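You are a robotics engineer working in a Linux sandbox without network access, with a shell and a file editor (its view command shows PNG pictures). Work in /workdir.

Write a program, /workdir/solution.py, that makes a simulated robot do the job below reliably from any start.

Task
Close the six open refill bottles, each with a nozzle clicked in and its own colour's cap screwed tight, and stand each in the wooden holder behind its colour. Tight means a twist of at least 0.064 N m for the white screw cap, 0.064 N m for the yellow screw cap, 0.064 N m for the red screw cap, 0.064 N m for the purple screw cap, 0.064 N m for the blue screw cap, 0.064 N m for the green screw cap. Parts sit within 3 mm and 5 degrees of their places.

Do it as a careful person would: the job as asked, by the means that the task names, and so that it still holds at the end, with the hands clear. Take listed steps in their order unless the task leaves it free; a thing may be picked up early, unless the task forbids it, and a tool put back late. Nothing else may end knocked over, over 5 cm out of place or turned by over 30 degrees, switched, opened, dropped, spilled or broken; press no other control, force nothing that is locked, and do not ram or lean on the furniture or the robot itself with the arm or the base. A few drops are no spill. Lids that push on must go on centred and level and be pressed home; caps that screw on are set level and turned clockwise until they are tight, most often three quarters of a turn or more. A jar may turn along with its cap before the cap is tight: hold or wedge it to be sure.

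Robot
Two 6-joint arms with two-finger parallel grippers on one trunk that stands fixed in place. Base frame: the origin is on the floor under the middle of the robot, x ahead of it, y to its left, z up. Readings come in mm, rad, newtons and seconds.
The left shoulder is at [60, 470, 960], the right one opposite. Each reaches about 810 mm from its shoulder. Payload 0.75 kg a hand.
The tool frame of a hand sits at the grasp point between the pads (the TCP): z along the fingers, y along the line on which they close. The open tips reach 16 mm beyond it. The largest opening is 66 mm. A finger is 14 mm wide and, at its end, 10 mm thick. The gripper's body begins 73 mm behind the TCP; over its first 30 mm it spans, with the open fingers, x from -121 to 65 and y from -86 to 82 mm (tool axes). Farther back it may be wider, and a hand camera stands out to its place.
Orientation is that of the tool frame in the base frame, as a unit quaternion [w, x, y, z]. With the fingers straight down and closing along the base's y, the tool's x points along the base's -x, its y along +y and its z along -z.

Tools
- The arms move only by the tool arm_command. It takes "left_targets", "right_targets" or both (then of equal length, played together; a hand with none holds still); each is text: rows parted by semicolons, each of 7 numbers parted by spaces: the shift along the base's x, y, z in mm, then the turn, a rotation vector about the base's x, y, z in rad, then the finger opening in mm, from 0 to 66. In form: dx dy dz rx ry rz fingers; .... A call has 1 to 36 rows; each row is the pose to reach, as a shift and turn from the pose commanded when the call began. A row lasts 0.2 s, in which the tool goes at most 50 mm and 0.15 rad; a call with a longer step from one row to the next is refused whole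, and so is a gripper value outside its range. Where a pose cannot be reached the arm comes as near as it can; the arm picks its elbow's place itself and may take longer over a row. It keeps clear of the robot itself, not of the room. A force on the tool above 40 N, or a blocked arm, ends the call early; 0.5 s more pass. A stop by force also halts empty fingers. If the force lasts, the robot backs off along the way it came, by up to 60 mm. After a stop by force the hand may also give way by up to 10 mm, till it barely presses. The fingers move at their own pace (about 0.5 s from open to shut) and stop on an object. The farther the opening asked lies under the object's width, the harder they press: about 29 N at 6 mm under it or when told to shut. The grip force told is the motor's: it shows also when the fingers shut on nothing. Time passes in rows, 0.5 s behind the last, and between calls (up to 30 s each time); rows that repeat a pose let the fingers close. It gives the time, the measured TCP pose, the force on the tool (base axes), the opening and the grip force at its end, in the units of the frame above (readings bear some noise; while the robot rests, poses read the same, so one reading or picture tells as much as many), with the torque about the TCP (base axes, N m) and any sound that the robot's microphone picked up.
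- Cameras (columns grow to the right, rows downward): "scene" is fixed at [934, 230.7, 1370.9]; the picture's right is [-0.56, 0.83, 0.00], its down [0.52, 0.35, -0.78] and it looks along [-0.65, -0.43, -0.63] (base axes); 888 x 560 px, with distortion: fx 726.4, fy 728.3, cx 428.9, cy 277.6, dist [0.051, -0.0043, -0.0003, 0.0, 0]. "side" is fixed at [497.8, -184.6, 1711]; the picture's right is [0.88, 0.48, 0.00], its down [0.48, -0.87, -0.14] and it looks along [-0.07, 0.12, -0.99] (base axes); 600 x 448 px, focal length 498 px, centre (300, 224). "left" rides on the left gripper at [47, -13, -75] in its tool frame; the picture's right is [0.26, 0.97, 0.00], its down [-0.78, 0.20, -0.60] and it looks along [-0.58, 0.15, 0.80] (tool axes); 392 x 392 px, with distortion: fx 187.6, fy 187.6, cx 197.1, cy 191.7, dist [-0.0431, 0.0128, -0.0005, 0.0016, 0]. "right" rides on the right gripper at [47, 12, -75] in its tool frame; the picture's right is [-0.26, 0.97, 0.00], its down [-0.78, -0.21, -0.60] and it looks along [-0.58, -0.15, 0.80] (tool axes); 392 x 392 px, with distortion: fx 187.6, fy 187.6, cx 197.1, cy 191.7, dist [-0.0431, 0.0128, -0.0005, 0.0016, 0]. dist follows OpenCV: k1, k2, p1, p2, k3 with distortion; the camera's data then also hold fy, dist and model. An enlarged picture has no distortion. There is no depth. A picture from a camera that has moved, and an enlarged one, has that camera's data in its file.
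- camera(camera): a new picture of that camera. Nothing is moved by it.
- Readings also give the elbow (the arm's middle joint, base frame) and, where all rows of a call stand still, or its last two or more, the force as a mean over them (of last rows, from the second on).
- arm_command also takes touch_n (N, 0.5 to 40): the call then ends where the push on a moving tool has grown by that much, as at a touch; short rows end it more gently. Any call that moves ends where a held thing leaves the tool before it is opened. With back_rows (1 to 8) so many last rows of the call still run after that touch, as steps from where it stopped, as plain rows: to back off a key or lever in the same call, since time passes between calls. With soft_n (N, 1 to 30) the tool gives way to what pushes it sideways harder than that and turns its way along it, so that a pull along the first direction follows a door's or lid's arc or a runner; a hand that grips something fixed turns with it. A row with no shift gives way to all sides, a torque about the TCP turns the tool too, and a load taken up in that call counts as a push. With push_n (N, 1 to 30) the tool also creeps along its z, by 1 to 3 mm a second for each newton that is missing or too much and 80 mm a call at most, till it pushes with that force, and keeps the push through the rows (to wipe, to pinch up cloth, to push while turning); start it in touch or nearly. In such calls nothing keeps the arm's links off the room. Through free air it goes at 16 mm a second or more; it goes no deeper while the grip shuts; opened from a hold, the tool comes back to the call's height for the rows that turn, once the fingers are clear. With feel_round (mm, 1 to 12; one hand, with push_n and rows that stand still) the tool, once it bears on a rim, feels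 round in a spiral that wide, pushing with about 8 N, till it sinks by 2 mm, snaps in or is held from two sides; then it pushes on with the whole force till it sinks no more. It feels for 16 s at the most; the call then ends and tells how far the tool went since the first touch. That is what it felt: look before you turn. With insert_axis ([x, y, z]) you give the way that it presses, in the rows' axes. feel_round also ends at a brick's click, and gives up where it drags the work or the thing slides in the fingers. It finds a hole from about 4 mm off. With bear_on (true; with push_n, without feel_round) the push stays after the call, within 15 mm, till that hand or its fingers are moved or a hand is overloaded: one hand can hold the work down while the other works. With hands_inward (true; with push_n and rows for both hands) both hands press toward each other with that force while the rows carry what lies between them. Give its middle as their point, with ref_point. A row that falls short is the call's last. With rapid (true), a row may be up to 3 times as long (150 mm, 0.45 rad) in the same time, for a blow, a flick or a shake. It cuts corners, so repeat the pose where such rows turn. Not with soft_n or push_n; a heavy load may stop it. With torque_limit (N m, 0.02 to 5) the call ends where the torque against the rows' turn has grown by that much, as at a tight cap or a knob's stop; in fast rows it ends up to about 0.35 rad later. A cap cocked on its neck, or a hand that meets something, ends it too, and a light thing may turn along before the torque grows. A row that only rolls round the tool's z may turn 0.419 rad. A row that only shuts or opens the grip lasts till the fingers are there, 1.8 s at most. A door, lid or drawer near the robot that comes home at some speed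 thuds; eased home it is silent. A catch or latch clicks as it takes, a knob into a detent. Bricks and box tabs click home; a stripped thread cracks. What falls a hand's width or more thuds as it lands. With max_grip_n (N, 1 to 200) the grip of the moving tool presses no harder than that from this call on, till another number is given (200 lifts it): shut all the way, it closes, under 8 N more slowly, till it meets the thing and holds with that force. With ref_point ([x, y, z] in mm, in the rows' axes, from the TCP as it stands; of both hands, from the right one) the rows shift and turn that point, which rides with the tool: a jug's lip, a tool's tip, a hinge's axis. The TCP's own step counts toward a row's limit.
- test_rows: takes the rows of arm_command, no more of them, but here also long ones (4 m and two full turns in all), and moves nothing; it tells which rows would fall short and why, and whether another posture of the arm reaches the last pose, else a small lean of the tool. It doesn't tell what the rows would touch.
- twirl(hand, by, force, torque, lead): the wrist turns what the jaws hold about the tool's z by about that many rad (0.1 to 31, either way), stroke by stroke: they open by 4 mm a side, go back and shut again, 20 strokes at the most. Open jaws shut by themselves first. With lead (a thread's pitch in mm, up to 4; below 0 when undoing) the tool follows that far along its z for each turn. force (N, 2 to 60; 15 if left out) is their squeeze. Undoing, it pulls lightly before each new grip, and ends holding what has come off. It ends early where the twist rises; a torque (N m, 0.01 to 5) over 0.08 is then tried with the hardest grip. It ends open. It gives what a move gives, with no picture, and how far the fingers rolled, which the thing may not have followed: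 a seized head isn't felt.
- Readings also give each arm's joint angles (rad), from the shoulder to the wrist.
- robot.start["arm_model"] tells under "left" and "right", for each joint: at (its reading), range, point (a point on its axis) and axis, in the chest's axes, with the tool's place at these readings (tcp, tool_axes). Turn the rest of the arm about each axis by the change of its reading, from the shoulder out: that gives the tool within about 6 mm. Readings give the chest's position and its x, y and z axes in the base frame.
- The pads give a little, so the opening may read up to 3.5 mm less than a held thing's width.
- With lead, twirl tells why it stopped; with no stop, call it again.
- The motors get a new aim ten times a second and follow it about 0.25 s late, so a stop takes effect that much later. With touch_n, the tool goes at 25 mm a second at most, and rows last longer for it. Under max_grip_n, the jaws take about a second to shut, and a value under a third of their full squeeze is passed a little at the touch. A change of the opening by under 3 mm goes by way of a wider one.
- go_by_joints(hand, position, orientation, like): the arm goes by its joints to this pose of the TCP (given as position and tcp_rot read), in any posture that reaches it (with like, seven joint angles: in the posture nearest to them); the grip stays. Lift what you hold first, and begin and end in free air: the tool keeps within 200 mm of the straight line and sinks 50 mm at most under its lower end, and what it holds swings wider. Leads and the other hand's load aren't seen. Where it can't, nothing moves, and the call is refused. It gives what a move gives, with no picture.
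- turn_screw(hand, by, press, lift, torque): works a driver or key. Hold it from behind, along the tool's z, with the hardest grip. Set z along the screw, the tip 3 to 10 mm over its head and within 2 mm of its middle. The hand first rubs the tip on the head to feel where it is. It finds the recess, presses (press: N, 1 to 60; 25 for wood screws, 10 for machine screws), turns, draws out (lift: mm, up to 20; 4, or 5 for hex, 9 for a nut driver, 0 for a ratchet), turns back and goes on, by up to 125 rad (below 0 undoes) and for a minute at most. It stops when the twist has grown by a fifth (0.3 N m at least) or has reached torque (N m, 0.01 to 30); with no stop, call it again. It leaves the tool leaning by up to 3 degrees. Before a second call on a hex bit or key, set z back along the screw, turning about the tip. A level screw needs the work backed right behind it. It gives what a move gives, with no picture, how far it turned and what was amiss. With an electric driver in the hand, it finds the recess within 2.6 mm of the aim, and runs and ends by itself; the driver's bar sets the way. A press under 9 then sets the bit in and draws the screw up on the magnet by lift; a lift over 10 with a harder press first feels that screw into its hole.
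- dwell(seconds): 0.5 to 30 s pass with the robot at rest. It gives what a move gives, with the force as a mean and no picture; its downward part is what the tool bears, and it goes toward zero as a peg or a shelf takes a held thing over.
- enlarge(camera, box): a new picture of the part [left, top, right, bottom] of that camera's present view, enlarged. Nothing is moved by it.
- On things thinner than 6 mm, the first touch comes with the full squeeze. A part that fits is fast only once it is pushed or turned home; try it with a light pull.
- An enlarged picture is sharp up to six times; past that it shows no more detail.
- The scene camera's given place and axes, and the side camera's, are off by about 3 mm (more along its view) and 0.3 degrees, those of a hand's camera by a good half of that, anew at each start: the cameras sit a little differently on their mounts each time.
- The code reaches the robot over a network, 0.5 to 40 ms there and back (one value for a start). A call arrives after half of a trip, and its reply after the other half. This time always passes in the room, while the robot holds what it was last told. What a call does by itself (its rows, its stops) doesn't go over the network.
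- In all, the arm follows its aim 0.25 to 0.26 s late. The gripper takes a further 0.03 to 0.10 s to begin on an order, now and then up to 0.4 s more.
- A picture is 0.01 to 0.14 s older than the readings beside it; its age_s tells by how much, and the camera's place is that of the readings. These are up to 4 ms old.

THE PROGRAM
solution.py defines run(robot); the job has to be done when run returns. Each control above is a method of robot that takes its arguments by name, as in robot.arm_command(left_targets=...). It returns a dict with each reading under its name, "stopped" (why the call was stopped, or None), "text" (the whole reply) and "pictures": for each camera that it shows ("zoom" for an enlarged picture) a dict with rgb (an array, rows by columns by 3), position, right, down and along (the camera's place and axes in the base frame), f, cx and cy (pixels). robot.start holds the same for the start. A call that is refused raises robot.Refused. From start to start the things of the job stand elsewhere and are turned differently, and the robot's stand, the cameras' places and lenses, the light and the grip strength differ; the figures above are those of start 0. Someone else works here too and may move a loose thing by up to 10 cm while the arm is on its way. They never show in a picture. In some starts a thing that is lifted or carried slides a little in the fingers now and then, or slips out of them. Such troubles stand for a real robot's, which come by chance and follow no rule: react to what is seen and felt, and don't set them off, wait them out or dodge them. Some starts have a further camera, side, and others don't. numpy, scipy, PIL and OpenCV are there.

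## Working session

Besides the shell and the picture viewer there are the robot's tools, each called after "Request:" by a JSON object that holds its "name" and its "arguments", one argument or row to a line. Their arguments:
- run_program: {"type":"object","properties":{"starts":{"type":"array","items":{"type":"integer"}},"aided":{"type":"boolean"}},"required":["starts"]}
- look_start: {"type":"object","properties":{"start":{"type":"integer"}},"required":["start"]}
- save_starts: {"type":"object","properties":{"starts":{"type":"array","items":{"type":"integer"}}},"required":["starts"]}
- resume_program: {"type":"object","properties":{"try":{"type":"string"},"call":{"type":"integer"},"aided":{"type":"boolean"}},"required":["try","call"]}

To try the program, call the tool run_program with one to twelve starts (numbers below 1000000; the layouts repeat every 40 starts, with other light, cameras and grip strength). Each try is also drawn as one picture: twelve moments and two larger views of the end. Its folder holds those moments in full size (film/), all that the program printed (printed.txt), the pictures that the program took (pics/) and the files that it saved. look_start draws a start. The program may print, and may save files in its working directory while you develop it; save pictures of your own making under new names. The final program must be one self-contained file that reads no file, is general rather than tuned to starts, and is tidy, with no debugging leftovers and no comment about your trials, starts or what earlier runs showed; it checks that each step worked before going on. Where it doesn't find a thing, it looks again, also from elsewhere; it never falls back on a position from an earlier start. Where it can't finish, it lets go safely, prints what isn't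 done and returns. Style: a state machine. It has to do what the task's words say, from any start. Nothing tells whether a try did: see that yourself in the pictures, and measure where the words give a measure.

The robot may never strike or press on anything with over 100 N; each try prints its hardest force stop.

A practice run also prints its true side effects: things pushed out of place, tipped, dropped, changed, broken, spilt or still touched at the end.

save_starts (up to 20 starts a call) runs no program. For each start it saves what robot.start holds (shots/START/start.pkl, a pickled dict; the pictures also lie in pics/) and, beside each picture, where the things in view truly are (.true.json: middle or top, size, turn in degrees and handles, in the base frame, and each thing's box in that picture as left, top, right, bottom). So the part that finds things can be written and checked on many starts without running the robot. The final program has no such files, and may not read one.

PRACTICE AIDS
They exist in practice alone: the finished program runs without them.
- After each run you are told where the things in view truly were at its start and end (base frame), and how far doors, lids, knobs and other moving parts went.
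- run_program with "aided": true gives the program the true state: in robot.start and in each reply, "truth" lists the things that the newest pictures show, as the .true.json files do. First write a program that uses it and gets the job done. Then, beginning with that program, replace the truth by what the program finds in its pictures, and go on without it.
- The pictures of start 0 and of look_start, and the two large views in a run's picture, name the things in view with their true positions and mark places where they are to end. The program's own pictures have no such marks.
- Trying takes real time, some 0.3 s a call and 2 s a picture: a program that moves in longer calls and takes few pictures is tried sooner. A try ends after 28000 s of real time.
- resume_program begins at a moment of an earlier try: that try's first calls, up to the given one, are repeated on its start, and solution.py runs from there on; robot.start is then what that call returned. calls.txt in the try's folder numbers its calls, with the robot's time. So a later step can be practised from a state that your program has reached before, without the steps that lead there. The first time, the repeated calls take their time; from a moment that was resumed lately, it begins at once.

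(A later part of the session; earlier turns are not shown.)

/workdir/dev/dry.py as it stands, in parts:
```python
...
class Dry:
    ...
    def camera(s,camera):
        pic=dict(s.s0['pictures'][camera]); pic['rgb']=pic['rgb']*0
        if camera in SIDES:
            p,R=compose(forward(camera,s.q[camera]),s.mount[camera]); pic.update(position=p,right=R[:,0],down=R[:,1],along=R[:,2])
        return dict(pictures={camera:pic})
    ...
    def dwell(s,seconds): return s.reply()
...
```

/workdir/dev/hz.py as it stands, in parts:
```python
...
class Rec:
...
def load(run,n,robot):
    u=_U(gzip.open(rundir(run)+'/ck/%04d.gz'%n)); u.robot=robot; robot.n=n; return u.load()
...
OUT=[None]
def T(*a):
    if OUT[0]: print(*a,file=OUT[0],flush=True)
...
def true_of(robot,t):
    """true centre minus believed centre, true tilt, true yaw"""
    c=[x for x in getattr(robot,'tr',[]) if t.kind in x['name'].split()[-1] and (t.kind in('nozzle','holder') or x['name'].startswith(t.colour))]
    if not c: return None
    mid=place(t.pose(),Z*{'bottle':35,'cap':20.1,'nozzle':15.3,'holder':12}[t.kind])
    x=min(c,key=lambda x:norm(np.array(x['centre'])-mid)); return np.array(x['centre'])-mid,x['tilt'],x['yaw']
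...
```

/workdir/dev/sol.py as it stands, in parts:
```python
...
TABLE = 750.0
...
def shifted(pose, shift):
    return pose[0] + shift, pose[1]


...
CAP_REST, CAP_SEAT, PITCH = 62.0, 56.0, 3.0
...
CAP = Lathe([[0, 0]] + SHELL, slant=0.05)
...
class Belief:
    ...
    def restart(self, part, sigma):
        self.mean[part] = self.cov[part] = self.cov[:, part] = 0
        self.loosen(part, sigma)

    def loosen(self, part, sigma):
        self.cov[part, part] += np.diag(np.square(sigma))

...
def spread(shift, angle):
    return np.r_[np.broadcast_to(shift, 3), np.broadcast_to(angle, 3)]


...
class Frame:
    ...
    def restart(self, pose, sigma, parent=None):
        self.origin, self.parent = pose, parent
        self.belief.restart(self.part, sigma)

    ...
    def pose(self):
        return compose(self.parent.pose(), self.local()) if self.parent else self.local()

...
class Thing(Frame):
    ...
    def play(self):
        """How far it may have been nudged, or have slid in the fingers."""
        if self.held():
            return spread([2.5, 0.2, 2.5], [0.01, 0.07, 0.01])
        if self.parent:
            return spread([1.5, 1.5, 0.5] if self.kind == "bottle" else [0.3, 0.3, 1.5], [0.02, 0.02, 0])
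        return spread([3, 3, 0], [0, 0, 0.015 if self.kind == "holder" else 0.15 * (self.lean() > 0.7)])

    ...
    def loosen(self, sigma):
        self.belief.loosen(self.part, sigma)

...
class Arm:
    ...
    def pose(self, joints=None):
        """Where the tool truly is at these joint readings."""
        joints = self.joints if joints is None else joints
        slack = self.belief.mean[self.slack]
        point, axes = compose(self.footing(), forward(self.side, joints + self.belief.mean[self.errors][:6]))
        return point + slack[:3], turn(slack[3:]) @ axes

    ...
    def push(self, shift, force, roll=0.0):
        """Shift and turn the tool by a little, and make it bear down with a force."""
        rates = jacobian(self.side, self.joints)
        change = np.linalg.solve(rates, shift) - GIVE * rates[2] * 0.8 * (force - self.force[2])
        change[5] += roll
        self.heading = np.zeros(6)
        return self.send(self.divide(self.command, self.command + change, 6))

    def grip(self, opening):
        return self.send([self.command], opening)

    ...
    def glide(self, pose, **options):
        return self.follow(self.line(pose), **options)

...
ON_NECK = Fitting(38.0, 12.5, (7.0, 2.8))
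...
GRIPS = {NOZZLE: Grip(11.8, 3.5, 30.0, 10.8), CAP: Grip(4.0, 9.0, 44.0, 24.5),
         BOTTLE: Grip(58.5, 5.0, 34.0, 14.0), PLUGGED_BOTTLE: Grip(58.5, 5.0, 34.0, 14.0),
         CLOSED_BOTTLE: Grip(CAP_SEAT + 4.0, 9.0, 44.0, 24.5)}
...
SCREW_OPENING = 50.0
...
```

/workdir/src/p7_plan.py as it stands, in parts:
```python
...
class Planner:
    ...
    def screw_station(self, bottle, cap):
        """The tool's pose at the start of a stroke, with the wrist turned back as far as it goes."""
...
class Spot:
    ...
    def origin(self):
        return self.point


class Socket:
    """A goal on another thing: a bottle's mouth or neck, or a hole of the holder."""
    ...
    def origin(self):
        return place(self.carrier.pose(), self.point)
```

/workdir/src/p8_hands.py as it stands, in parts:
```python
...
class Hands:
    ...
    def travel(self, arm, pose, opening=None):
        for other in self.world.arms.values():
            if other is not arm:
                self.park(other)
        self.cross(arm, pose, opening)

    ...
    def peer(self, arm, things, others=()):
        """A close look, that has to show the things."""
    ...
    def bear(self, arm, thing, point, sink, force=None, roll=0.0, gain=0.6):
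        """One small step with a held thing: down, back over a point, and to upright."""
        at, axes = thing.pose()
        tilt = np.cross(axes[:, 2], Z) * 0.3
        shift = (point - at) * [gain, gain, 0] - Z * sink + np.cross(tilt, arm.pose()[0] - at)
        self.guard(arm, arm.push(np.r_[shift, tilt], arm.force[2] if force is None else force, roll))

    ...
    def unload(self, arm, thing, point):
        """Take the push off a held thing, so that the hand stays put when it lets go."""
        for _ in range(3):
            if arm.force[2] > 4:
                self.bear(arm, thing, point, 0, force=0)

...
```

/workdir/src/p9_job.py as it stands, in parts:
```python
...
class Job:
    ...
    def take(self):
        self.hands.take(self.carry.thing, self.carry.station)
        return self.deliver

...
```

```bash
cd /workdir; cat src/p8_hands.py src/p9_job.py
```

```text
# ---------------------------------------------------------------------------
# Handling: the moves of which the job is made, and the looks that guide them.
# ---------------------------------------------------------------------------

PARKING = np.array([230.0, 0.0, 50.0])
CREEP = spread([0.3, 0.05, 0.3], [0.002, 0.005, 0.002])
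MOST_DABS = 20
CLICK_FORCES = (5, 8, 11, 14, 17, 20, 23)
STARTING_FORCE, TIGHTENING_FORCE = 14.0, 30.0
SCREW_STEP = 0.53
TIGHT_TWIST = 0.10


class Hands:
    def __init__(self, world, planner):
        self.world, self.planner = world, planner

    def lowest(self, arm, pose):
        """The height of the lowest point of a hand and its load, at a tool pose."""
        heights = [place(pose, points)[:, 2].min() for points in hand_corners(arm.opening)]
        for thing in self.world.riders(arm):
            centres, radii = thing.shape.balls()
            heights.append((place(compose(pose, thing.local()), centres)[:, 2] - radii).min())
        return min(heights)

    def above(self, arm, pose):
        return shifted(pose, Z * max(0, self.planner.level() - self.lowest(arm, pose)))

    def guard(self, arm, done):
        """Make sure that a move ran to its end, and that the load is still there."""
        reason = arm.stopped or "it fell short"
        for thing in self.world.riders(arm):
            if not done:
                arm.grip(0)
            if arm.width < 0.4 * GRIPS[thing.whole()].width:
                thing.hand_over(None, np.zeros(6))
                thing.placed = thing.seen = False
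                raise Trouble(f"the {thing} slipped out of the fingers")
        if not done:
            raise Trouble(f"the {arm.side} arm was stopped: {reason}")

    def rise(self, arm):
        pose = self.above(arm, arm.pose())
        if pose[0][2] > arm.pose()[0][2] + 4:
            self.guard(arm, arm.glide(pose))

    def cross(self, arm, pose, opening=None):
        """Go over everything to above a pose, the straight way and without tipping the load."""
        self.rise(arm)
        start, end, level = arm.pose(), self.above(arm, pose), self.planner.level()
        way, path = arm.solve(end) - arm.joints, []
        if np.isnan(way).any():
            raise Trouble(f"the {arm.side} arm cannot reach that far")
        for part in np.linspace(0, 1, int(max(abs(way).max() / 0.24, norm(end[0] - start[0]) / 36)) + 2)[1:]:
            joints = arm.joints + way * part
            axes = arm.pose(joints)[1]
            for thing in self.world.riders(arm):
                axis = thing.local()[1][:, 2]
                axes = swing(axes @ axis, unit((start[1] * (1 - part) + end[1] * part) @ axis)) @ axes
            straight = arm.solve(self.above(arm, (start[0] + (end[0] - start[0]) * part, axes)))
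            joints = straight if abs(straight - joints).max() < 0.7 else joints
            while self.lowest(arm, arm.pose(joints)) < level - 3 and joints[1] > JOINT_LOW[1]:
                joints[1] -= 0.01
            path.append(joints)
        self.guard(arm, arm.follow(path, opening))

    def park(self, arm):
        if norm(arm.pose()[0] - SHOULDER[arm.side] - PARKING) > 60 and not self.world.riders(arm):
            self.cross(arm, (SHOULDER[arm.side] + PARKING, DOWN))

    def travel(self, arm, pose, opening=None):
        for other in self.world.arms.values():
            if other is not arm:
                self.park(other)
        self.cross(arm, pose, opening)

    def outlook(self, arm, point, swivel):
        """Bring a hand's camera to look down on a point of the bench; tells whether it can."""
        way = (point - SHOULDER[arm.side]) * [1, 1, 0]
        axes = turn(Z * (np.arctan2(way[1], way[0]) + swivel)) @ DOWN
        way += axes[:, 0] * 120
        spot = SHOULDER[arm.side] + unit(way) * np.clip(norm(way), 240, 480)
        for thing in self.world.riders(arm):
            axes = swing(axes @ thing.local()[1][:, 2], Z if thing.kind == "bottle" else axes @ thing.local()[1][:, 2]) @ axes
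        pose = np.r_[np.clip(spot[:2], [240, -470], [560, 470]), TABLE + 220], axes
        if np.isnan(arm.solve(pose, 0.1)).any():
            return False
        self.travel(arm, pose)
        return True

    def overlook(self, arm, things):
        """Before going down, check that nothing round the things has been moved."""
        world, missing = self.world, self.world.missing()
        world.study(world.picture(arm.side))
        world.study_closely(["scene"], things, 110)
        if any(thing.misses for thing in world.placed() if thing not in missing):
            world.study(world.picture(arm.side, things[0].middle(), 110))
        for thing in world.missing():
            if thing not in missing:
                raise Trouble(f"the {thing} is no longer where it was")

    def peer(self, arm, things, others=()):
        """A close look, that has to show the things."""
        radius = 18 + min(max(thing.shape.extent for thing in things), 45)
        shown = self.world.study_closely([*others, arm.side], things, radius)
        if not shown.issuperset(things):
            for thing in things:
                thing.loosen(thing.play() * (thing not in shown))
            shown |= self.world.study_closely([arm.side, *self.world.fixed], things, radius + 15)
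        for thing in things:
            if thing not in shown:
                thing.miss()
                raise Trouble(f"the {thing} does not show where it should be")

    def home_in(self, arm, pose, tolerance):
        self.guard(arm, arm.settle(pose, tolerance))

    def take(self, thing, station, opening=None):
        """Come down on a thing and shut the fingers on it."""
        arm, grip = station.arm, GRIPS[thing.whole()]
        offset = compose(invert((thing.pose()[0], thing.pose()[1] if thing.lean() > 0.7 else np.eye(3))), station.pose)

        def aim(height):
            point, axes = thing.pose()
            return shifted(compose((point, axes if thing.lean() > 0.7 else np.eye(3)), offset), Z * height)

        self.travel(arm, station.pose, opening or grip.opening)
        self.overlook(arm, [thing])
        self.guard(arm, arm.glide(aim(24)))
        self.peer(arm, [thing])
        self.home_in(arm, aim(0), 2.0)
        self.peer(arm, [thing])
        self.home_in(arm, aim(0), 0.9)
        before = thing.pose()
        arm.grip(0)
        if not 0.6 * grip.width < arm.width < grip.width + 4:
            arm.grip(grip.opening)
            thing.loosen(thing.play())
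            raise Trouble(f"the fingers did not close properly on the {thing}")
        point, axes = compose(invert(arm.pose()), before)
        thing.shape = thing.whole()
        thing.restart((point * [1, 0, 1], swing(axes[:, 2], unit(axes[:, 2] * [1, 0, 1])) @ axes),
                      spread([0.9, 0.3, 0.9], 0.012), arm)
        for other in self.world.riders(None, "nozzle") * (thing.kind == "nozzle"):
            other.loosen(0.4 * other.play())

    def aim(self, thing, goal, height, tool=None):
        """The tool's pose that has a held thing this high over its goal, turned like a given pose or its own."""
        if goal.laid:
            return shifted(goal.laid, Z * height)
        (point, held), (_, axes) = thing.local(), tool or thing.parent.pose()
        upright = swing(axes @ held[:, 2], Z) @ axes
        return goal.origin() - upright @ point + Z * height, upright

    def height(self, thing, goal):
        return thing.parent.pose()[0][2] - self.aim(thing, goal, 0)[0][2]

    def put(self, thing, goal):
        """Carry a held thing to its goal, set it in or down, and let go."""
        arm, fitting = thing.parent, goal.fitting
        if norm(thing.pose()[0] - goal.origin()) > fitting.marks[-1] + 1.5 or not goal.carrier:
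            self.bring(arm, thing, goal)
            self.lower(arm, thing, goal)
        if not goal.carrier and self.sink(arm, thing, goal, -4.0, 0):
            self.planner.rule_out(goal.origin())
            raise Blocked(f"there is no bench under the {thing}")
        clicked = fitting is IN_MOUTH and self.click(arm, thing, goal)
        self.unload(arm, thing, goal.origin())
        arm.grip(GRIPS[thing.shape].opening)
        self.leave(thing, goal)
        if clicked:
            self.world.plug(goal.carrier)
        self.guard(arm, arm.glide(shifted(arm.pose(), Z * 25)))
        self.peer(arm, [goal.carrier if clicked else thing], ["scene"])

    def bring(self, arm, thing, goal):
        """Bring a held thing to just over its goal."""
        self.rise(arm)
        thing.loosen(CREEP)
        self.world.study_closely([arm.side], [thing], 45)
        self.travel(arm, self.aim(thing, goal, 0, goal.laid or self.planner.put_pose(thing, goal)))
        thing.loosen(CREEP)
        self.overlook(arm, [thing, *goal.partners])
        if self.height(thing, goal) > goal.fitting.clear:
            self.home_in(arm, self.aim(thing, goal, goal.fitting.clear), 2.0)
        self.peer(arm, [thing, *goal.partners], self.world.fixed)
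        self.home_in(arm, self.aim(thing, goal, goal.fitting.close), 1.4)

    def sink(self, arm, thing, goal, mark, offset):
        """Aim a held thing a little under a height; the soft joints keep it from pressing hard on a rim."""
        self.guard(arm, arm.glide(shifted(self.aim(thing, goal, mark - 3.5), offset), pace=4.0))
        return self.height(thing, goal) < mark

    def lower(self, arm, thing, goal):
        """Let a held thing down into its goal; while it lands on a rim, lift it and try beside."""
        for attempt in range(MOST_DABS):
            offset = turn(Z * 2.4 * attempt) @ X * 0.05 * attempt
            if goal.carrier and attempt % 4 == 0:
                goal.carrier.loosen(0.15 * goal.carrier.play() * (attempt > 0))
                self.peer(arm, [thing, *goal.partners], ["scene"])
            if goal.carrier:
                self.home_in(arm, shifted(self.aim(thing, goal, goal.fitting.close), offset), 0.9)
            if all(self.sink(arm, thing, goal, mark, offset) for mark in goal.fitting.marks):
                return
            self.guard(arm, arm.glide(self.aim(thing, goal, goal.fitting.close), pace=6.0, pressed=True))
        raise Trouble(f"the {thing} does not go in")

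    def bear(self, arm, thing, point, sink, force=None, roll=0.0, gain=0.6):
        """One small step with a held thing: down, back over a point, and to upright."""
        at, axes = thing.pose()
        tilt = np.cross(axes[:, 2], Z) * 0.3
        shift = (point - at) * [gain, gain, 0] - Z * sink + np.cross(tilt, arm.pose()[0] - at)
        self.guard(arm, arm.push(np.r_[shift, tilt], arm.force[2] if force is None else force, roll))

    def click(self, arm, nozzle, goal):
        """Press a nozzle ever harder into its bottle; tells whether it clicked."""
        for force in CLICK_FORCES:
            self.bear(arm, nozzle, goal.origin(), 0, force)
            if arm.snapped:
                self.bear(arm, nozzle, goal.origin(), 0, 9)
                return nozzle.pose()[0][2] - goal.origin()[2] < 2.5
        return False

    def unload(self, arm, thing, point):
        """Take the push off a held thing, so that the hand stays put when it lets go."""
        for _ in range(3):
            if arm.force[2] > 4:
                self.bear(arm, thing, point, 0, force=0)

    def leave(self, thing, goal):
        """Note where a thing is that has just been let go."""
        point, axes = thing.pose()
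        if goal.laid:
            heading = np.arctan2(axes[1, 2], axes[0, 2])
            thing.turn_up(shifted(thing.shape.lying(heading), thing.middle() * [1, 1, 0]), spread([4, 4, 1], [0.04, 0.04, 0.15]))
        elif not goal.carrier:
            thing.restart((np.r_[point[:2], TABLE], np.eye(3)), spread([2, 2, 0.1], 0))
        else:
            height = np.clip(place(invert(goal.carrier.pose()), point)[2] - goal.point[2], -6, 6)
            play = 1.5 if goal.fitting is IN_HOLE else 0.3
            thing.restart((goal.point + Z * height, np.eye(3)), spread([play, play, 1.5], [0.025, 0.025, 0]), goal.carrier)
            goal.carrier.loosen(spread([1.5, 1.5, 0], 0) if goal.partners else spread([0.3, 0.3, 0], [0, 0, 0.002]))

    def stroke(self, bottle, cap):
        """Turn a cap clockwise as far as the wrist goes; tells whether it has become tight.

        Once the cap should be down, the hand bears on it so hard that the bench holds the bottle.
        """
        station = self.planner.screw_station(bottle, cap)
        arm, height, twists, force = station.arm, cap.local()[0][2], [], 0
        goal = Socket(bottle, Z * height, ON_NECK)
        self.take(cap, station, SCREW_OPENING)
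        try:
            while arm.joints[5] + SCREW_STEP < JOINT_HIGH[5] - 0.15 and not tight(twists):
                seated = height < CAP_SEAT + 0.15
                wanted = min(TIGHTENING_FORCE, arm.squeeze - 1) if seated else STARTING_FORCE
                for _ in range(2 * (wanted > force + 3)):
                    self.bear(arm, cap, goal.origin(), 0, wanted)
                force = wanted
                self.bear(arm, cap, goal.origin(), 0, force, roll=SCREW_STEP)
                height = max(CAP_SEAT, height - PITCH * SCREW_STEP / (2 * np.pi))
                if cap.pose()[0][2] < TABLE + height - 7.5:
                    break
                twists += [arm.moment[2]] * bool(seated)
            self.unload(arm, cap, goal.origin())
        finally:
            arm.grip(SCREW_OPENING)
            cap.restart((Z * height, np.eye(3)), spread([0.3, 0.3, 1.2], [0.02, 0.02, 0]), bottle)
            bottle.loosen(bottle.play())
        self.guard(arm, arm.glide(shifted(arm.pose(), Z * 20)))
        self.peer(arm, [cap, bottle], ["scene"])
        return tight(twists) and cap.local()[0][2] < CAP_SEAT + 1.2


def tight(twists):
    return len(twists) >= 4 and np.mean(twists[-4:]) > TIGHT_TWIST


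# ---------------------------------------------------------------------------
# The job, as a state machine: each state does its part and returns the next.
# ---------------------------------------------------------------------------

PATIENCE = 7
MOST_CARRIES = 6
MOST_STROKES = 7
TILES = np.c_[corners(np.arange(270, 760, 120), np.arange(-420, 450, 140), (TABLE + 25,))]
STAGES = {"nozzle": "has no nozzle clicked in", "cap": "has no cap on", "screw": "is not screwed tight",
          "shelve": "is not in the holder"}


class Job:
    def __init__(self, robot):
        self.robot, self.world = robot, World(robot)
        self.planner = Planner(self.world)
        self.hands = Hands(self.world, self.planner)
        self.labels, self.holes = np.zeros((6, 4)), {}
        self.step = self.carry = None
        self.failures, self.efforts = collections.Counter(), collections.Counter()
        self.blocked, self.lost, self.workplaces = set(), set(), {}
        self.state = self.find_holder

    def advance(self):
        try:
            self.state = self.state()
        except (Trouble, self.robot.Refused) as trouble:
            print(f"Trouble: {trouble}.")
            self.failures[self.step] += 1
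            if isinstance(trouble, Blocked):
                self.blocked.add(self.step)
            self.state = self.recover

    def stage(self, colour):
        """What a colour's bottle needs next."""
        bottle = self.world.bottles[colour]
        if bottle.shape is CLOSED_BOTTLE:
            return None if bottle.parent is self.world.holder else "shelve"
        if self.world.riders(bottle, "cap"):
            return "screw"
        return "cap" if bottle.shape is PLUGGED_BOTTLE else "nozzle"

    def sought(self):
        return [thing for thing in self.world.missing() if thing not in self.lost]

    def scan(self, view, centre, lying):
        """Study a view, and seek what is missing round a point in it."""
        world = self.world
        world.study(view)
        parts = [thing for thing in self.sought() if thing is not world.holder]
        if parts and find_parts(world, view, parts, norm(BENCH - centre[:2]) < 150, lying):
            world.study(view)
        shown, bare = bareness(world, view)
        self.planner.shown += shown
        self.planner.bare += bare
        if world.holder.seen and not self.holes:
            self.labels += label_samples(world, view)

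    def nearest_arm(self, point):
        held = self.world.held()
        return held[0].parent if held else self.world.arms[min(SIDES, key=lambda side: norm(point - SHOULDER[side]))]

    # States ------------------------------------------------------------------

    def find_holder(self):
        world, hands = self.world, self.hands
        for arm in world.arms.values():
            hands.park(arm)
        views = itertools.chain((world.picture(name) for name in world.fixed),
                                (world.picture(self.nearest_arm(tile).side) for tile in TILES[14:21]
                                 if hands.outlook(self.nearest_arm(tile), tile, 0)))
        for view in views:
            score, pose = find_holder(world, view)
            if score > 0.55:
                world.holder.turn_up(pose, spread([8, 8, 0.1], [0, 0, 0.03]))
                if world.holder in world.study(view):
                    return self.choose if self.holes else self.survey
        print("The holder was not found.")
        return self.finish

    def survey(self):
        """Look over the bench round the holder, and learn the errors of both arms on the way."""
        world = self.world
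        front = place(world.holder.pose(), np.array([-70.0, -40.0, 25.0]))
        along = world.holder.pose()[1][:, 1]
        for centre in (front + along * run for run in (0, -170, 170)):
            for name in world.fixed:
                self.scan(world.picture(name, centre, 130), centre, False)
        for arm, inward in zip(world.arms.values(), (1, -1)):
            for run, swivel in ((60, 0), (150, 1.0), (0, -1.0)):
                centre = front + along * run * inward
                if self.hands.outlook(arm, centre, swivel * inward):
                    world.study(world.picture(arm.side))
                    self.scan(world.picture(arm.side, centre, 130), centre, False)
        order = label_order(self.labels)
        holes = {colour: Socket(world.holder, HOLDER.holes[order[colour]] * [1, 1, 0] + Z * HOLDER.floor, IN_HOLE) for colour in order}
        reach = {colour: min(norm(hole.origin() - point) for point in SHOULDER.values()) for colour, hole in holes.items()}
        self.holes = {colour: holes[colour] for colour in sorted(holes, key=reach.get, reverse=True)}
        self.planner.take_stock()
        return self.choose

    def search(self):
        """Seek what is missing: first where it was last, then ever farther off and from the hands."""
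        world, hands = self.world, self.hands
        if world.holder in self.sought():
            return self.find_holder
        first = self.sought()[0]
        focus = first.middle() if first.witnesses else world.holder.middle()
        focus = np.r_[focus[:2], TABLE + 25]
        tiles = [focus, *sorted(TILES, key=lambda tile: norm(tile - focus))]
        for arm in world.arms.values():
            hands.park(arm)
        for lying, by_hand, centres in ((False, False, tiles[:1]), (True, False, tiles[:1]), (True, True, tiles[:1]),
                                        (True, False, tiles[1:]), (True, True, tiles[1:22])):
            for index, centre in enumerate(centres):
                arm = self.nearest_arm(centre)
                if by_hand and not hands.outlook(arm, centre, 0.8 * (index % 3 - 1) * (index > 0)):
                    continue
                for name in [arm.side] if by_hand else world.fixed:
                    self.scan(world.picture(name, centre, 130), centre, lying)
                    if first.seen:
                        world.study_closely(world.fixed, [first], 50)
                    if first.seen:
                        self.planner.take_stock()
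                        return self.choose
        print(f"The {first} was not found.")
        self.lost.add(first)
        first.placed = False
        return self.choose

    def choose(self):
        world = self.world
        if self.sought():
            return self.search
        if world.held():
            return self.deliver
        steps = [(colour, self.stage(colour)) for colour in self.holes if world.bottles[colour].seen]
        steps = [step for step in steps if step[1] and step not in self.blocked and self.failures[step] < PATIENCE]
        if not steps:
            return self.finish
        self.step = min(steps, key=lambda step: step[1] != "nozzle")
        return {"nozzle": self.plan_nozzle, "cap": self.plan_cap, "screw": self.screw, "shelve": self.plan_shelving}[self.step[1]]

    def plan(self, carry):
        self.efforts[self.step] += 1
        if np.isinf(carry.cost) or self.efforts[self.step] > MOST_CARRIES + self.failures[self.step]:
            raise Blocked(f"there is no way to carry the {carry.thing} to its place")
        self.carry = carry
        return self.take

    def plan_nozzle(self):
        world, planner = self.world, self.planner
        bottle = world.bottles[self.step[0]]
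        if bottle.lean() > 0.7:
            return self.plan_standing(bottle)
        goal = Socket(bottle, Z * NOZZLE_SEAT, IN_MOUTH)
        nozzles = world.riders(bottle) or [thing for thing in world.riders(None, "nozzle") if thing.seen]
        if not nozzles:
            raise Blocked(f"there is no nozzle for the {bottle}")
        best = min((planner.direct(nozzle, goal) for nozzle in nozzles), key=lambda carry: (carry.cost, carry.station.cost))
        return self.plan(best if best.cost < 6 * CARRY_COST else planner.route(best.thing, goal))

    def plan_standing(self, bottle):
        spots = self.planner.spots([bottle])
        if not spots:
            raise Blocked(f"there is no room to stand the {bottle} up")
        return self.plan(self.planner.route(bottle, Spot(min(spots, key=lambda spot: norm(spot - bottle.middle())))))

    def plan_cap(self):
        colour, planner = self.step[0], self.planner
        bottle, cap = self.world.bottles[colour], self.world.caps[colour]
        if not cap.seen:
            raise Blocked(f"the {cap} is missing")
        if colour not in self.workplaces or norm(self.workplaces[colour] - bottle.pose()[0]) > 8 or bottle.lean() > 0.7:
            spot = planner.workplace(bottle, cap, self.holes[colour])
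            self.workplaces[colour] = bottle.pose()[0] if spot is None else spot
            if spot is not None:
                return self.plan(planner.route(bottle, Spot(spot)))
        return self.plan(planner.route(cap, Socket(bottle, Z * CAP_REST, ON_NECK)))

    def plan_shelving(self):
        return self.plan(self.planner.route(self.world.bottles[self.step[0]], self.holes[self.step[0]]))

    def take(self):
        self.hands.take(self.carry.thing, self.carry.station)
        return self.deliver

    def deliver(self):
        thing, goal = self.carry.thing, self.carry.goal
        self.hands.put(thing, goal)
        self.blocked.clear()
        if goal.fitting is IN_MOUTH and thing in self.world.things:
            if thing.local()[0][2] > NOZZLE_SEAT + 0.7:
                raise Trouble(f"the nozzle in the {goal.carrier} has not clicked in")
            self.world.plug(goal.carrier)
        elif goal.fitting is IN_HOLE and (norm(thing.pose()[0] - goal.origin()) > 4 or thing.lean() > 0.08):
            thing.hand_over(None, np.zeros(6))
            raise Trouble(f"the {thing} does not stand properly in the holder")
        return self.choose

    def screw(self):
        bottle, cap = self.world.bottles[self.step[0]], self.world.caps[self.step[0]]
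        self.efforts[self.step] += 1
        if self.efforts[self.step] > MOST_STROKES + self.failures[self.step]:
            raise Blocked(f"the {cap} does not get tight")
        if self.hands.stroke(bottle, cap):
            self.world.close(bottle)
        return self.choose

    def recover(self):
        """Get the hands up and clear after a trouble."""
        if self.failures[self.step] > PATIENCE + 3 or self.failures.total() > 12 * PATIENCE:
            return self.finish
        for arm in self.world.arms.values():
            self.hands.rise(arm)
        if self.world.held() and (self.step in self.blocked or self.failures[self.step] >= 3):
            return self.put_aside
        return self.choose if self.holes else self.find_holder

    def put_aside(self):
        """Set a held thing down on the bench, to take it anew."""
        thing = self.world.held()[0]
        for spot in sorted(self.planner.spots([]), key=lambda spot: norm(spot - thing.pose()[0])):
            if np.isfinite(self.planner.put_costs(thing, Spot(spot)).min()):
                self.carry = self.carry._replace(goal=Spot(spot))
                return self.deliver
        return self.finish

    def finish(self):
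        for arm in self.world.arms.values():
            self.hands.park(arm)
        for colour, bottle in self.world.bottles.items():
            if self.stage(colour):
                print(f"Not done: the {bottle} {STAGES[self.stage(colour)]}.")
        return None


def run(robot):
    job = Job(robot)
    while job.state:
        job.advance()
```

```bash
cd /workdir; cat dev/hz.py dev/ed.py dev/st.py dev/build.py solution.py; ls; ls tries 2>/dev/null | tail -20
```

```text
"""development harness: logs, checkpoints, replay"""
import sys,pickle,time,json,os,gzip,glob,traceback,copyreg
sys.path.insert(0,'/workdir/dev')
import sol
from sol import *
np.set_printoptions(precision=2,suppress=True,linewidth=220)
class Rec:
    def __init__(s,robot):
        s._r=robot; s.start=robot.start; s.Refused=robot.Refused; s.n=0; s.last=robot.start; s.f=open('log.pk','wb'); s.truth={}; s.note(robot.start)
    def note(s,r):
        if 'truth' in r: s.tr=r['truth']
    def __getattr__(s,n):
        f=getattr(s._r,n)
        def g(**kw):
            s.n+=1
            try: r=f(**kw)
            except s.Refused as e:
                pickle.dump((s.n,n,kw,str(e)),s.f); s.f.flush(); T('REFUSED',e); raise
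            q=dict(r)
            if 'pictures' in q: q['pictures']={k:{a:b for a,b in p.items() if a!='rgb'} for k,p in q['pictures'].items()}
            pickle.dump((s.n,n,kw,q),s.f); s.f.flush(); s.note(r)
            if 'clock' in r:
                s.last=r; x=extra(r)
                if x or r.get('stopped'): T('   !',s.n,r.get('stopped'),x)
            return r
        return g
def extra(r): return [l for l in r['text'].split('\n') if l.strip() and not l.startswith(('left_','right_','clock','chest')) and 'allow' not in l and not l.startswith('truth')][:3]
def calls(run):
    out={}
    with open(rundir(run)+'/log.pk','rb') as f:
        while True:
            try: c=pickle.load(f)
            except Exception: return out
            out[c[0]]=c
def rundir(run): return glob.glob('/workdir/runs/%03d_start%s'%(int(str(run).split('_')[0]),(str(run).split('_')+['*'])[1]))[0]
_FILES={}
def picfile(run,n):
    if run not in _FILES:
        fs=sorted((f for f in glob.glob(rundir(run)+'/pics/*.png') if int(os.path.basename(f).split('_')[0])),key=lambda f:int(os.path.basename(f).split('_')[0]))
        ns=[k for k,c in calls(run).items() if c[1] in('camera','enlarge') and not isinstance(c[3],str)]
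        _FILES[run]=dict(zip(ns[::-1],fs[::-1]))
    return _FILES[run][n]
def picture(run,c):
    r=dict(c[3]); r['pictures']={k:dict(p,rgb=cv2.imread(picfile(run,c[0]))[...,::-1].copy()) for k,p in r['pictures'].items()}
    return r
class Done(BaseException): pass
class Replay:
    class Refused(Exception): pass
    def __init__(s,run,stop=1e9): s.run=run; s.c=calls(run); s.n=0; s.stop=stop; s.last={'clock':0}; s.tr=[]
    def __getattr__(s,n):
        def g(**kw):
            s.n+=1
            if s.n>s.stop or s.n not in s.c: raise Done()
            c=s.c[s.n]
            if c[1]!=n: print('DIVERGED at',s.n,n,'logged',c[1]); raise Done()
            if isinstance(c[3],str): raise s.Refused(c[3])
            r=picture(s.run,c) if c[3].get('pictures') else c[3]
            if 'truth' in r: s.tr=r['truth']
            if 'clock' in r: s.last=r
            return r
        return g
def _bare(d): v=View.__new__(View); v.__dict__.update(d); return v
class _P(pickle.Pickler):
    def persistent_id(s,o):
        if isinstance(o,(Rec,Replay)): return 'robot'
        if isinstance(o,(Lathe,Rack,Fitting)):
            for k,v in vars(sol).items():
                if v is o: return k
    def reducer_override(s,o):
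        if isinstance(o,View): return _bare,({k:v for k,v in vars(o).items() if k not in('rgb','smooth','layers')},)
        return NotImplemented
class _U(pickle.Unpickler):
    def persistent_load(s,i): return s.robot if i=='robot' else getattr(sol,i)
def save(job,robot):
    os.makedirs('ck',exist_ok=True); p='ck/%04d.gz'%robot.n
    if not os.path.exists(p):
        with gzip.open(p,'wb',1) as f: _P(f).dump(job)
def load(run,n,robot):
    u=_U(gzip.open(rundir(run)+'/ck/%04d.gz'%n)); u.robot=robot; robot.n=n; return u.load()
def cks(run): return sorted(int(os.path.basename(p)[:4]) for p in glob.glob(rundir(run)+'/ck/*.gz'))
OUT=[None]
def T(*a):
    if OUT[0]: print(*a,file=OUT[0],flush=True)
def tag(t): return (t.colour[0]+t.kind[0].upper()) if t.kind in('bottle','cap') else t.kind[0].upper()
def true_of(robot,t):
    """true centre minus believed centre, true tilt, true yaw"""
    c=[x for x in getattr(robot,'tr',[]) if t.kind in x['name'].split()[-1] and (t.kind in('nozzle','holder') or x['name'].startswith(t.colour))]
    if not c: return None
    mid=place(t.pose(),Z*{'bottle':35,'cap':20.1,'nozzle':15.3,'holder':12}[t.kind])
    x=min(c,key=lambda x:norm(np.array(x['centre'])-mid)); return np.array(x['centre'])-mid,x['tilt'],x['yaw']
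def err(robot,t):
    e=true_of(robot,t) if 'tr' in vars(robot) else None
    return '' if e is None or (t.kind=='nozzle' and norm(e[0])>25) else '%s:[%.1f %.1f %.1f]t%d/%.0f'%(tag(t),*e[0],e[1],np.degrees(t.lean()))
HOOK=[None]
def wrap(cls,name,before=None,after=None):
    f=getattr(cls,name)
    def g(s,*a,**k):
        if before: before(s,*a,**k)
        r=f(s,*a,**k)
        if after: after(s,r,*a,**k)
        return r
    g.__name__=name; setattr(cls,name,g)
def _obs(W,fits,view,things=None):
    cam=[k for k,c in W.cameras.items() if c is view.camera][0]
    T('    pic',W.robot.n,cam,'f%.0f'%view.focal[0],' '.join('%s%d%s'%(tag(t.thing),round(f*100),'' if t.share>.6 else '~') for t,f in fits.items()))
    if HOOK[0]: HOOK[0](W,view,fits)
wrap(World,'observe',after=_obs)
wrap(Hands,'peer',after=lambda s,r,arm,things,*a:T('   peer',*[err(s.world.robot,t) for t in things],*(['local',t.local()[0],np.degrees(t.local()[1][:2,2])] if (t:=things[0]).parent else [])))
def _bear(s,r,arm,thing,point,sink,force=None,roll=0,**k): T('   bear',s.world.robot.n,'F',force,'off',thing.pose()[0]-point,'lean %.1f'%np.degrees(thing.lean()),'f',arm.force,'mz',arm.moment[2],'w',arm.width,'q5 %.2f'%arm.joints[5])
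wrap(Hands,'bear',after=_bear)
def _settle(s,r,pose,tol,**k): g=gap(s.pose(),pose); T('   settle',s.robot.n,g[:3],np.degrees(g[3:]),'fz',s.force[2])
wrap(Arm,'settle',after=_settle)
wrap(Arm,'grip',after=lambda s,r,o,**k:T('   grip',s.robot.n,o,'w',s.width,s.squeeze))
wrap(Hands,'sink',after=lambda s,r,arm,thing,goal,mark,off:T('   sink',s.world.robot.n,mark,r,thing.pose()[0]-goal.origin(),'f',arm.force))
def _stroke(s,r,b,c):
    R=s.world.robot; a,k=(true_of(R,t) if 'tr' in vars(R) else None for t in(b,c))
    T('  stroke',r,'h %.2f'%c.local()[0][2],'rel yaw',(k[2]-a[2])%360 if a and k else None,'mz',np.array(MZ)); MZ.clear()
MZ=[]
wrap(Hands,'bear',after=lambda s,r,arm,thing,point,sink,force=None,roll=0:MZ.append(arm.moment[2]) if roll else None)
wrap(Hands,'stroke',after=_stroke)
def _take(s,thing,st,*a): T('  take',thing,st.arm.side,'at',thing.pose()[0].round(),'tilt %.0f'%np.degrees(np.arccos(min(1,-st.pose[1][2,2]))),'q',st.arm.solve(st.pose),'cost %.1f'%st.cost)
wrap(Hands,'take',before=_take)
wrap(Hands,'put',before=lambda s,thing,goal:T('  put',thing,'to',goal.carrier,goal.origin().round()))
def report(job):
    R=job.robot; T('  world',' '.join((err(R,t) or tag(t))+('' if t.seen else '?')+'w%d'%len(t.witnesses) for t in job.world.things))
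    for a in job.world.arms.values(): T('  arm',a.side,a.belief.mean[a.errors][:6]*1000,a.belief.mean[a.errors][6:9],'mount',a.belief.mean[a.camera.part][:3])
def drive(job,robot,until=None,ck=True):
    t0=time.time(); real=sol.__dict__.get('print',print)
    def both(*a): T('PRINT',*a); (print(robot.n,*a) if ck else None)
    sol.print=both
    try:
        while job.state:
            name=job.state.__name__
            if ck: save(job,robot)
            if until and until(job): break
            if name!='choose': T('== %d %s %s t=%.0f real=%.0f cpu=%.0f'%(robot.n,name,job.step,robot.last['clock'],time.time()-t0,time.process_time()))
            job.advance()
            if name in('survey','search'): report(job)
    except Done: pass
    except Exception: T(traceback.format_exc()); raise
    T('END',robot.n,'real=%.0f cpu=%.0f'%(time.time()-t0,time.process_time()))
def make(resume=None,until=None,prep=None):
    def run(robot):
        robot=Rec(robot); OUT[0]=open('trace.txt','w')
        job=load(*resume,robot) if resume else Job(robot)
        if resume: job.state=getattr(job,job.state.__name__)
        if prep: prep(job)
        drive(job,robot,until)
    return run
def draw(W,view,s=2,fits=None):
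    im=cv2.resize(view.rgb[...,::-1],None,fx=s,fy=s,interpolation=cv2.INTER_CUBIC)
    for t in (fits or {t:None for t in W.traces(view,W.placed())}):
        for u in t.pixels(): cv2.circle(im,tuple(np.round(((u+0.5)*s-0.5)*8).astype(int).tolist()),6,(255,0,255),-1,cv2.LINE_AA,3)
        if fits: cv2.putText(im,'%s%.0f'%(tag(t.thing),fits[t]*100),tuple((t.pixels().mean(0)*s).astype(int).tolist()),0,0.45,(0,255,255),1)
    cv2.putText(im,str(W.robot.n),(4,16),0,0.6,(0,0,255),2)
    return im
def tile(ims,cols,out,scale=1):
    h=max(i.shape[0] for i in ims);w=max(i.shape[1] for i in ims);rows=(len(ims)+cols-1)//cols
    S=np.zeros((rows*h,cols*w,3),np.uint8)
    for k,i in enumerate(ims): S[k//cols*h:k//cols*h+i.shape[0],k%cols*w:k%cols*w+i.shape[1]]=i
    if scale!=1: S=cv2.resize(S,None,fx=scale,fy=scale,interpolation=cv2.INTER_AREA)
    cv2.imwrite(out,S,[cv2.IMWRITE_JPEG_QUALITY,90])
def replay(run,pics,verbose=False,height=560,cols=3):
    """draws the fits in the given pictures, replaying from the checkpoint before each"""
    ims=[]; OUT[0]=sys.stdout if verbose else None
    def hook(W,view,fits):
        if W.robot.n in want: shots[W.robot.n]=draw(W,view,height/view.size[1],fits)
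    HOOK[0]=hook; groups={}; shots={}
    for p in pics: groups.setdefault(max(c for c in cks(run) if c<p),[]).append(p)
    for c,want in groups.items():
        R=Replay(run,max(want)); job=load(run,c,R); drive(job,R,ck=False)
    ims=[shots[k][:,max(0,(shots[k].shape[1]-height)//2):][:,:height] if len(shots)>2 else shots[k] for k in sorted(shots)]
    if ims: tile(ims,min(cols,len(ims)),'/workdir/view/a.jpg')
    return job
if __name__=='__main__':
    replay(sys.argv[1],[int(a) for a in sys.argv[2:] if a.isdigit()],'-v' in sys.argv,900 if '-b' in sys.argv else 520)
import glob
def sub(old,new,count=1):
    hits=[f for f in sorted(glob.glob('/workdir/src/p*.py')) if old in open(f).read()]
    assert len(hits)==1,(hits,old)
    s=open(hits[0]).read(); assert count==0 or s.count(old)==count,(s.count(old),old); open(hits[0],'w').write(s.replace(old,new))
def between(a,b,new):
    hits=[f for f in sorted(glob.glob('/workdir/src/p*.py')) if a in open(f).read()]
    assert len(hits)==1,(hits,a)
    s=open(hits[0]).read(); i=s.index(a); j=s.index(b,i+1) if b else len(s); open(hits[0],'w').write(s[:i]+new+s[j:])
def build(): exec(open('/workdir/dev/build.py').read())
import sys,glob,re
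for d in sorted(glob.glob('/workdir/runs/%s_*'%sys.argv[1])):
    L=open(d+'/trace.txt').read().split('\n'); out=[]; cur={}; sq=None
    for l in L:
        if l.startswith('==') and ' screw ' in l: col=l.split("'")[1]
        if l.startswith('   grip') and ' 0 w' in l: sq=l.split()[-1]
        m=re.match(r'  stroke (\w+) h ([\d.]+) rel yaw (\S+) mz \[(.*)\]',l)
        if m: cur.setdefault(col,[]).append((m[1],float(m[2]),m[3],[round(float(x)*100) for x in m[4].split()]))
    print(d[-12:],'squeeze',sq)
    for c,v in cur.items():
        ys=[float(x[2]) for x in v if x[2]!='None']
        print('  ',c[:3],[x[1] for x in v],[int((a-b)%360) for a,b in zip(ys,ys[1:])],' | '.join(' '.join(map(str,x[3])) for x in v[2:]),v[-1][0])
import glob
s=''.join(open(f).read() for f in sorted(glob.glob('/workdir/src/p*.py')))
open('/workdir/dev/sol.py','w').write(s.rstrip('\n')+'\n')
import sys; sys.path.insert(0,'/workdir/dev')
from hz import *
run=make(until=lambda job: job.failures.total()>2)
dev
pics
runs
shots
solution.py
src
start0
view
```

```bash
cd /workdir; python3 dev/st.py 029; grep '^==' runs/029_start3/trace.txt | head -40; ls runs | tail; ls runs/029_start3
```

```text
s/029_start0 squeeze 28.9
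   yel [59.31, 57.0, 56.26] [300, 118] 0 -2 2 6 15 14 21 14 True
   red [59.03, 55.67, 56.4] [301, 118] 4 3 5 17 14 14 True
   whi [59.23, 57.06, 56.29] [300, 120] -2 4 1 10 17 18 17 10 True
   pur [59.19, 57.16, 57.15] [299, 120] 2 6 5 12 16 11 12 18 True
   blu [58.79, 55.25, 56.34] [] 2 -2 2 11 17 16 True
   gre [60.16, 58.15, 57.17, 57.25, 56.79] [] -1 1 5 5 8 12 9 12 15 11 | 3 9 11 9 5 12 11 18 13 | 6 12 6 7 8 7 16 11 16 True
s/029_start1 squeeze 33.6
   blu [59.67, 57.5, 56.61] [] 5 5 5 8 7 10 12 9 9 15 True
   pur [59.97, 58.06, 56.85, 56.95] [302, 117, 1] 3 1 -1 10 6 4 2 7 5 5 | 4 11 6 16 17 12 14 True
   gre [60.19, 57.54, 46.89] [] -2 2 -2 8 8 8 14 17 14 12 True
   red [59.61, 56.26, 57.01] [297, 137] 2 3 -4 8 12 14 10 True
   yel [59.79, 57.63, 56.03, 56.65] [302, 117, 0] 3 6 -1 6 4 7 7 9 10 13 | 7 12 7 9 9 9 6 13 17 True
   whi [59.7, 57.47, 56.34] [292, 127] 5 7 1 8 7 7 10 13 13 15 True
s/029_start2 squeeze 32.8
   whi [59.55, 56.15, 56.48] [290, 131] 2 3 3 5 11 10 15 True
   yel [59.41, 57.1, 56.56] [299, 121] 3 2 1 5 12 14 17 13 True
   red [59.47, 57.22, 55.62] [296, 124] 3 4 5 9 7 16 14 12 8 True
s/029_start3 squeeze 26.7
   red [59.76, 57.53, 56.49, 57.1] [298, 122, 359] 2 2 5 10 9 9 11 9 8 10 | 10 11 8 10 16 17 True
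   pur [60.07, 57.72, 56.39, 56.41] [300, 119, 0] 2 4 1 9 10 7 8 14 10 13 | 6 11 9 15 9 True
   yel [59.56, 57.57, 56.58] [296, 123] 2 6 -2 10 9 9 10 11 13 17 True
   blu [59.52, 57.13, 56.99] [] 3 4 3 6 5 12 11 18 True
   whi [60.22, 58.16, 56.98, 57.23, 56.8, 57.04] [293, 129, 0, 0, 0] 3 1 1 9 8 8 6 4 12 13 | 6 13 12 9 12 14 12 13 | 8 5 10 10 4 10 9 5 12 8 | 7 6 10 11 13 10 12 True
   gre [59.75, 57.08, 57.22, 56.4] [] 2 1 2 7 10 13 15 11 | 10 11 12 8 8 14 14 11 14 True
== 0 find_holder None t=0 real=0 cpu=2
== 3 survey None t=5 real=13 cpu=5
== 28 plan_nozzle ('red', 'nozzle') t=64 real=114 cpu=38
== 28 take ('red', 'nozzle') t=64 real=119 cpu=41
== 37 deliver ('red', 'nozzle') t=80 real=138 cpu=45
== 62 plan_nozzle ('purple', 'nozzle') t=101 real=179 cpu=52
== 62 take ('purple', 'nozzle') t=101 real=182 cpu=55
== 71 deliver ('purple', 'nozzle') t=112 real=200 cpu=57
== 94 plan_nozzle ('yellow', 'nozzle') t=129 real=263 cpu=63
== 94 take ('yellow', 'nozzle') t=129 real=265 cpu=65
== 104 deliver ('yellow', 'nozzle') t=142 real=279 cpu=66
== 128 plan_nozzle ('blue', 'nozzle') t=163 real=316 cpu=71
== 128 take ('blue', 'nozzle') t=163 real=318 cpu=73
== 138 deliver ('blue', 'nozzle') t=174 real=331 cpu=74
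== 164 plan_nozzle ('white', 'nozzle') t=195 real=373 cpu=80
== 164 take ('white', 'nozzle') t=195 real=374 cpu=81
== 175 deliver ('white', 'nozzle') t=206 real=390 cpu=82
== 200 plan_nozzle ('green', 'nozzle') t=225 real=438 cpu=87
== 200 take ('green', 'nozzle') t=225 real=438 cpu=88
== 209 deliver ('green', 'nozzle') t=232 real=449 cpu=89
== 232 plan_cap ('red', 'cap') t=251 real=496 cpu=94
== 232 take ('red', 'cap') t=251 real=500 cpu=97
== 241 deliver ('red', 'cap') t=264 real=514 cpu=98
== 258 screw ('red', 'screw') t=278 real=548 cpu=101
== 285 screw ('red', 'screw') t=306 real=603 cpu=103
== 316 screw ('red', 'screw') t=345 real=661 cpu=107
== 347 screw ('red', 'screw') t=384 real=713 cpu=111
== 375 plan_shelving ('red', 'shelve') t=419 real=755 cpu=115
== 375 take ('red', 'shelve') t=419 real=755 cpu=115
== 384 deliver ('red', 'shelve') t=430 real=773 cpu=117
== 408 plan_cap ('purple', 'cap') t=454 real=828 cpu=126
== 408 take ('purple', 'cap') t=454 real=833 cpu=130
== 418 deliver ('purple', 'cap') t=467 real=850 cpu=132
== 437 plan_cap ('purple', 'cap') t=486 real=894 cpu=139
== 437 take ('purple', 'cap') t=486 real=895 cpu=140
== 449 deliver ('purple', 'cap') t=502 real=913 cpu=142
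== 451 recover ('purple', 'cap') t=505 real=916 cpu=142
== 451 search ('purple', 'cap') t=505 real=916 cpu=142
== 459 plan_cap ('purple', 'cap') t=510 real=945 cpu=154
== 459 take ('purple', 'cap') t=510 real=946 cpu=154
023_start0
024_start0
025_start0
026_start0
027_start0
028_start0
029_start0
029_start1
029_start2
029_start3
calls.txt
ck
film
film.png
log.pk
pics
printed.txt
solution.py
trace.txt
```

```bash
cd /workdir; cat > dev/x30.py <<'EOF'
from hz import *
def run(robot):
    R=Rec(robot); OUT[0]=open('trace.txt','w')
    job=load('029_3',316,R); W,H,P=job.world,job.hands,job.planner
    b,c=W.bottles['red'],W.caps['red']
    def yaw():
        R.camera(camera='scene'); a,k=true_of(R,b),true_of(R,c); return (k[2]-a[2])%360,a[2],a[1]
    def say(*a): T('X',*a); print(*a)
    def steps(arm,force,roll,n,label,each=False):
        goal=Socket(b,Z*CAP_SEAT,ON_NECK); m=[];f=[]
        for _ in range(2): H.bear(arm,c,goal.origin(),0,force)
        for _ in range(n):
            H.bear(arm,c,goal.origin(),0,force,roll=roll); m.append(arm.moment[2]); f.append(arm.force[2])
        say(label,force,'mz',np.array(m),'mean %.3f'%np.mean(m),'fz %.1f'%np.mean(f),'yaw',yaw(),'z %.1f'%(c.pose()[0][2]-TABLE),'w',arm.width,arm.squeeze,'q5 %.2f'%arm.joints[5])
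    def release(arm):
        H.unload(arm,c,Socket(b,Z*CAP_SEAT,ON_NECK).origin())
        arm.grip(SCREW_OPENING); c.restart((Z*CAP_SEAT,np.eye(3)),spread([.3,.3,.5],[.02,.02,0]),b); b.loosen(b.play())
        arm.glide(shifted(arm.pose(),Z*20)); H.peer(arm,[c,b],['scene'])
    st=P.screw_station(b,c); arm=st.arm
    H.travel(arm,st.pose,50)
    for roll in (0.53,-0.53):
        m=[]
        for _ in range(9): arm.push(np.zeros(6),arm.force[2],roll); m.append(arm.moment[2])
        say('free',roll,np.array(m),'mean %.3f'%np.mean(m),'still',R.dwell(seconds=2)[arm.side+'_moment'])
    H.take(c,P.screw_station(b,c),50); say('start',yaw())
    steps(arm,14,0.53,9,'cw')
    for F in (6,9,12,15,18): steps(arm,F,-0.4,1,'ccw')
    steps(arm,25,0.53,4,'cw')
    for F in (9,12,15,18,21,25): steps(arm,F,-0.4,1,'ccw')
    steps(arm,14,0.53,4,'cw')
    release(arm)
    st=P.screw_station(b,c); st=st._replace(pose=shifted(st.pose,Z*20.5))
    GRIPS[CAP]=GRIPS[CAP]._replace(width=15.0); old=GRIPS[CAP]
    try: H.take(c,st,50)
    except Trouble as e: say(e)
    say('knob w',arm.width,yaw())
    steps(arm,20,0.53,3,'cw knob'); steps(arm,27,0.53,3,'cw knob'); steps(arm,33,0.53,3,'cw knob')
    for F in (15,20,25,29,33): steps(arm,F,-0.4,1,'ccw knob')
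    steps(arm,33,0.53,4,'cw knob')
    release(arm)
EOF
cat > solution.py <<'EOF'
import sys; sys.path.insert(0,'/workdir/dev')
from x30 import run
EOF
grep -n 'screw' runs/029_start3/calls.txt | head -2; sed -n 314,320p runs/029_start3/calls.txt | cut -c1-150
```

```text
314 344.0 s arm_command
315 344.7 s arm_command
316 344.8 s enlarge
317 346.2 s arm_command
318 354.2 s arm_command
319 356.7 s arm_command
320 356.8 s camera
```

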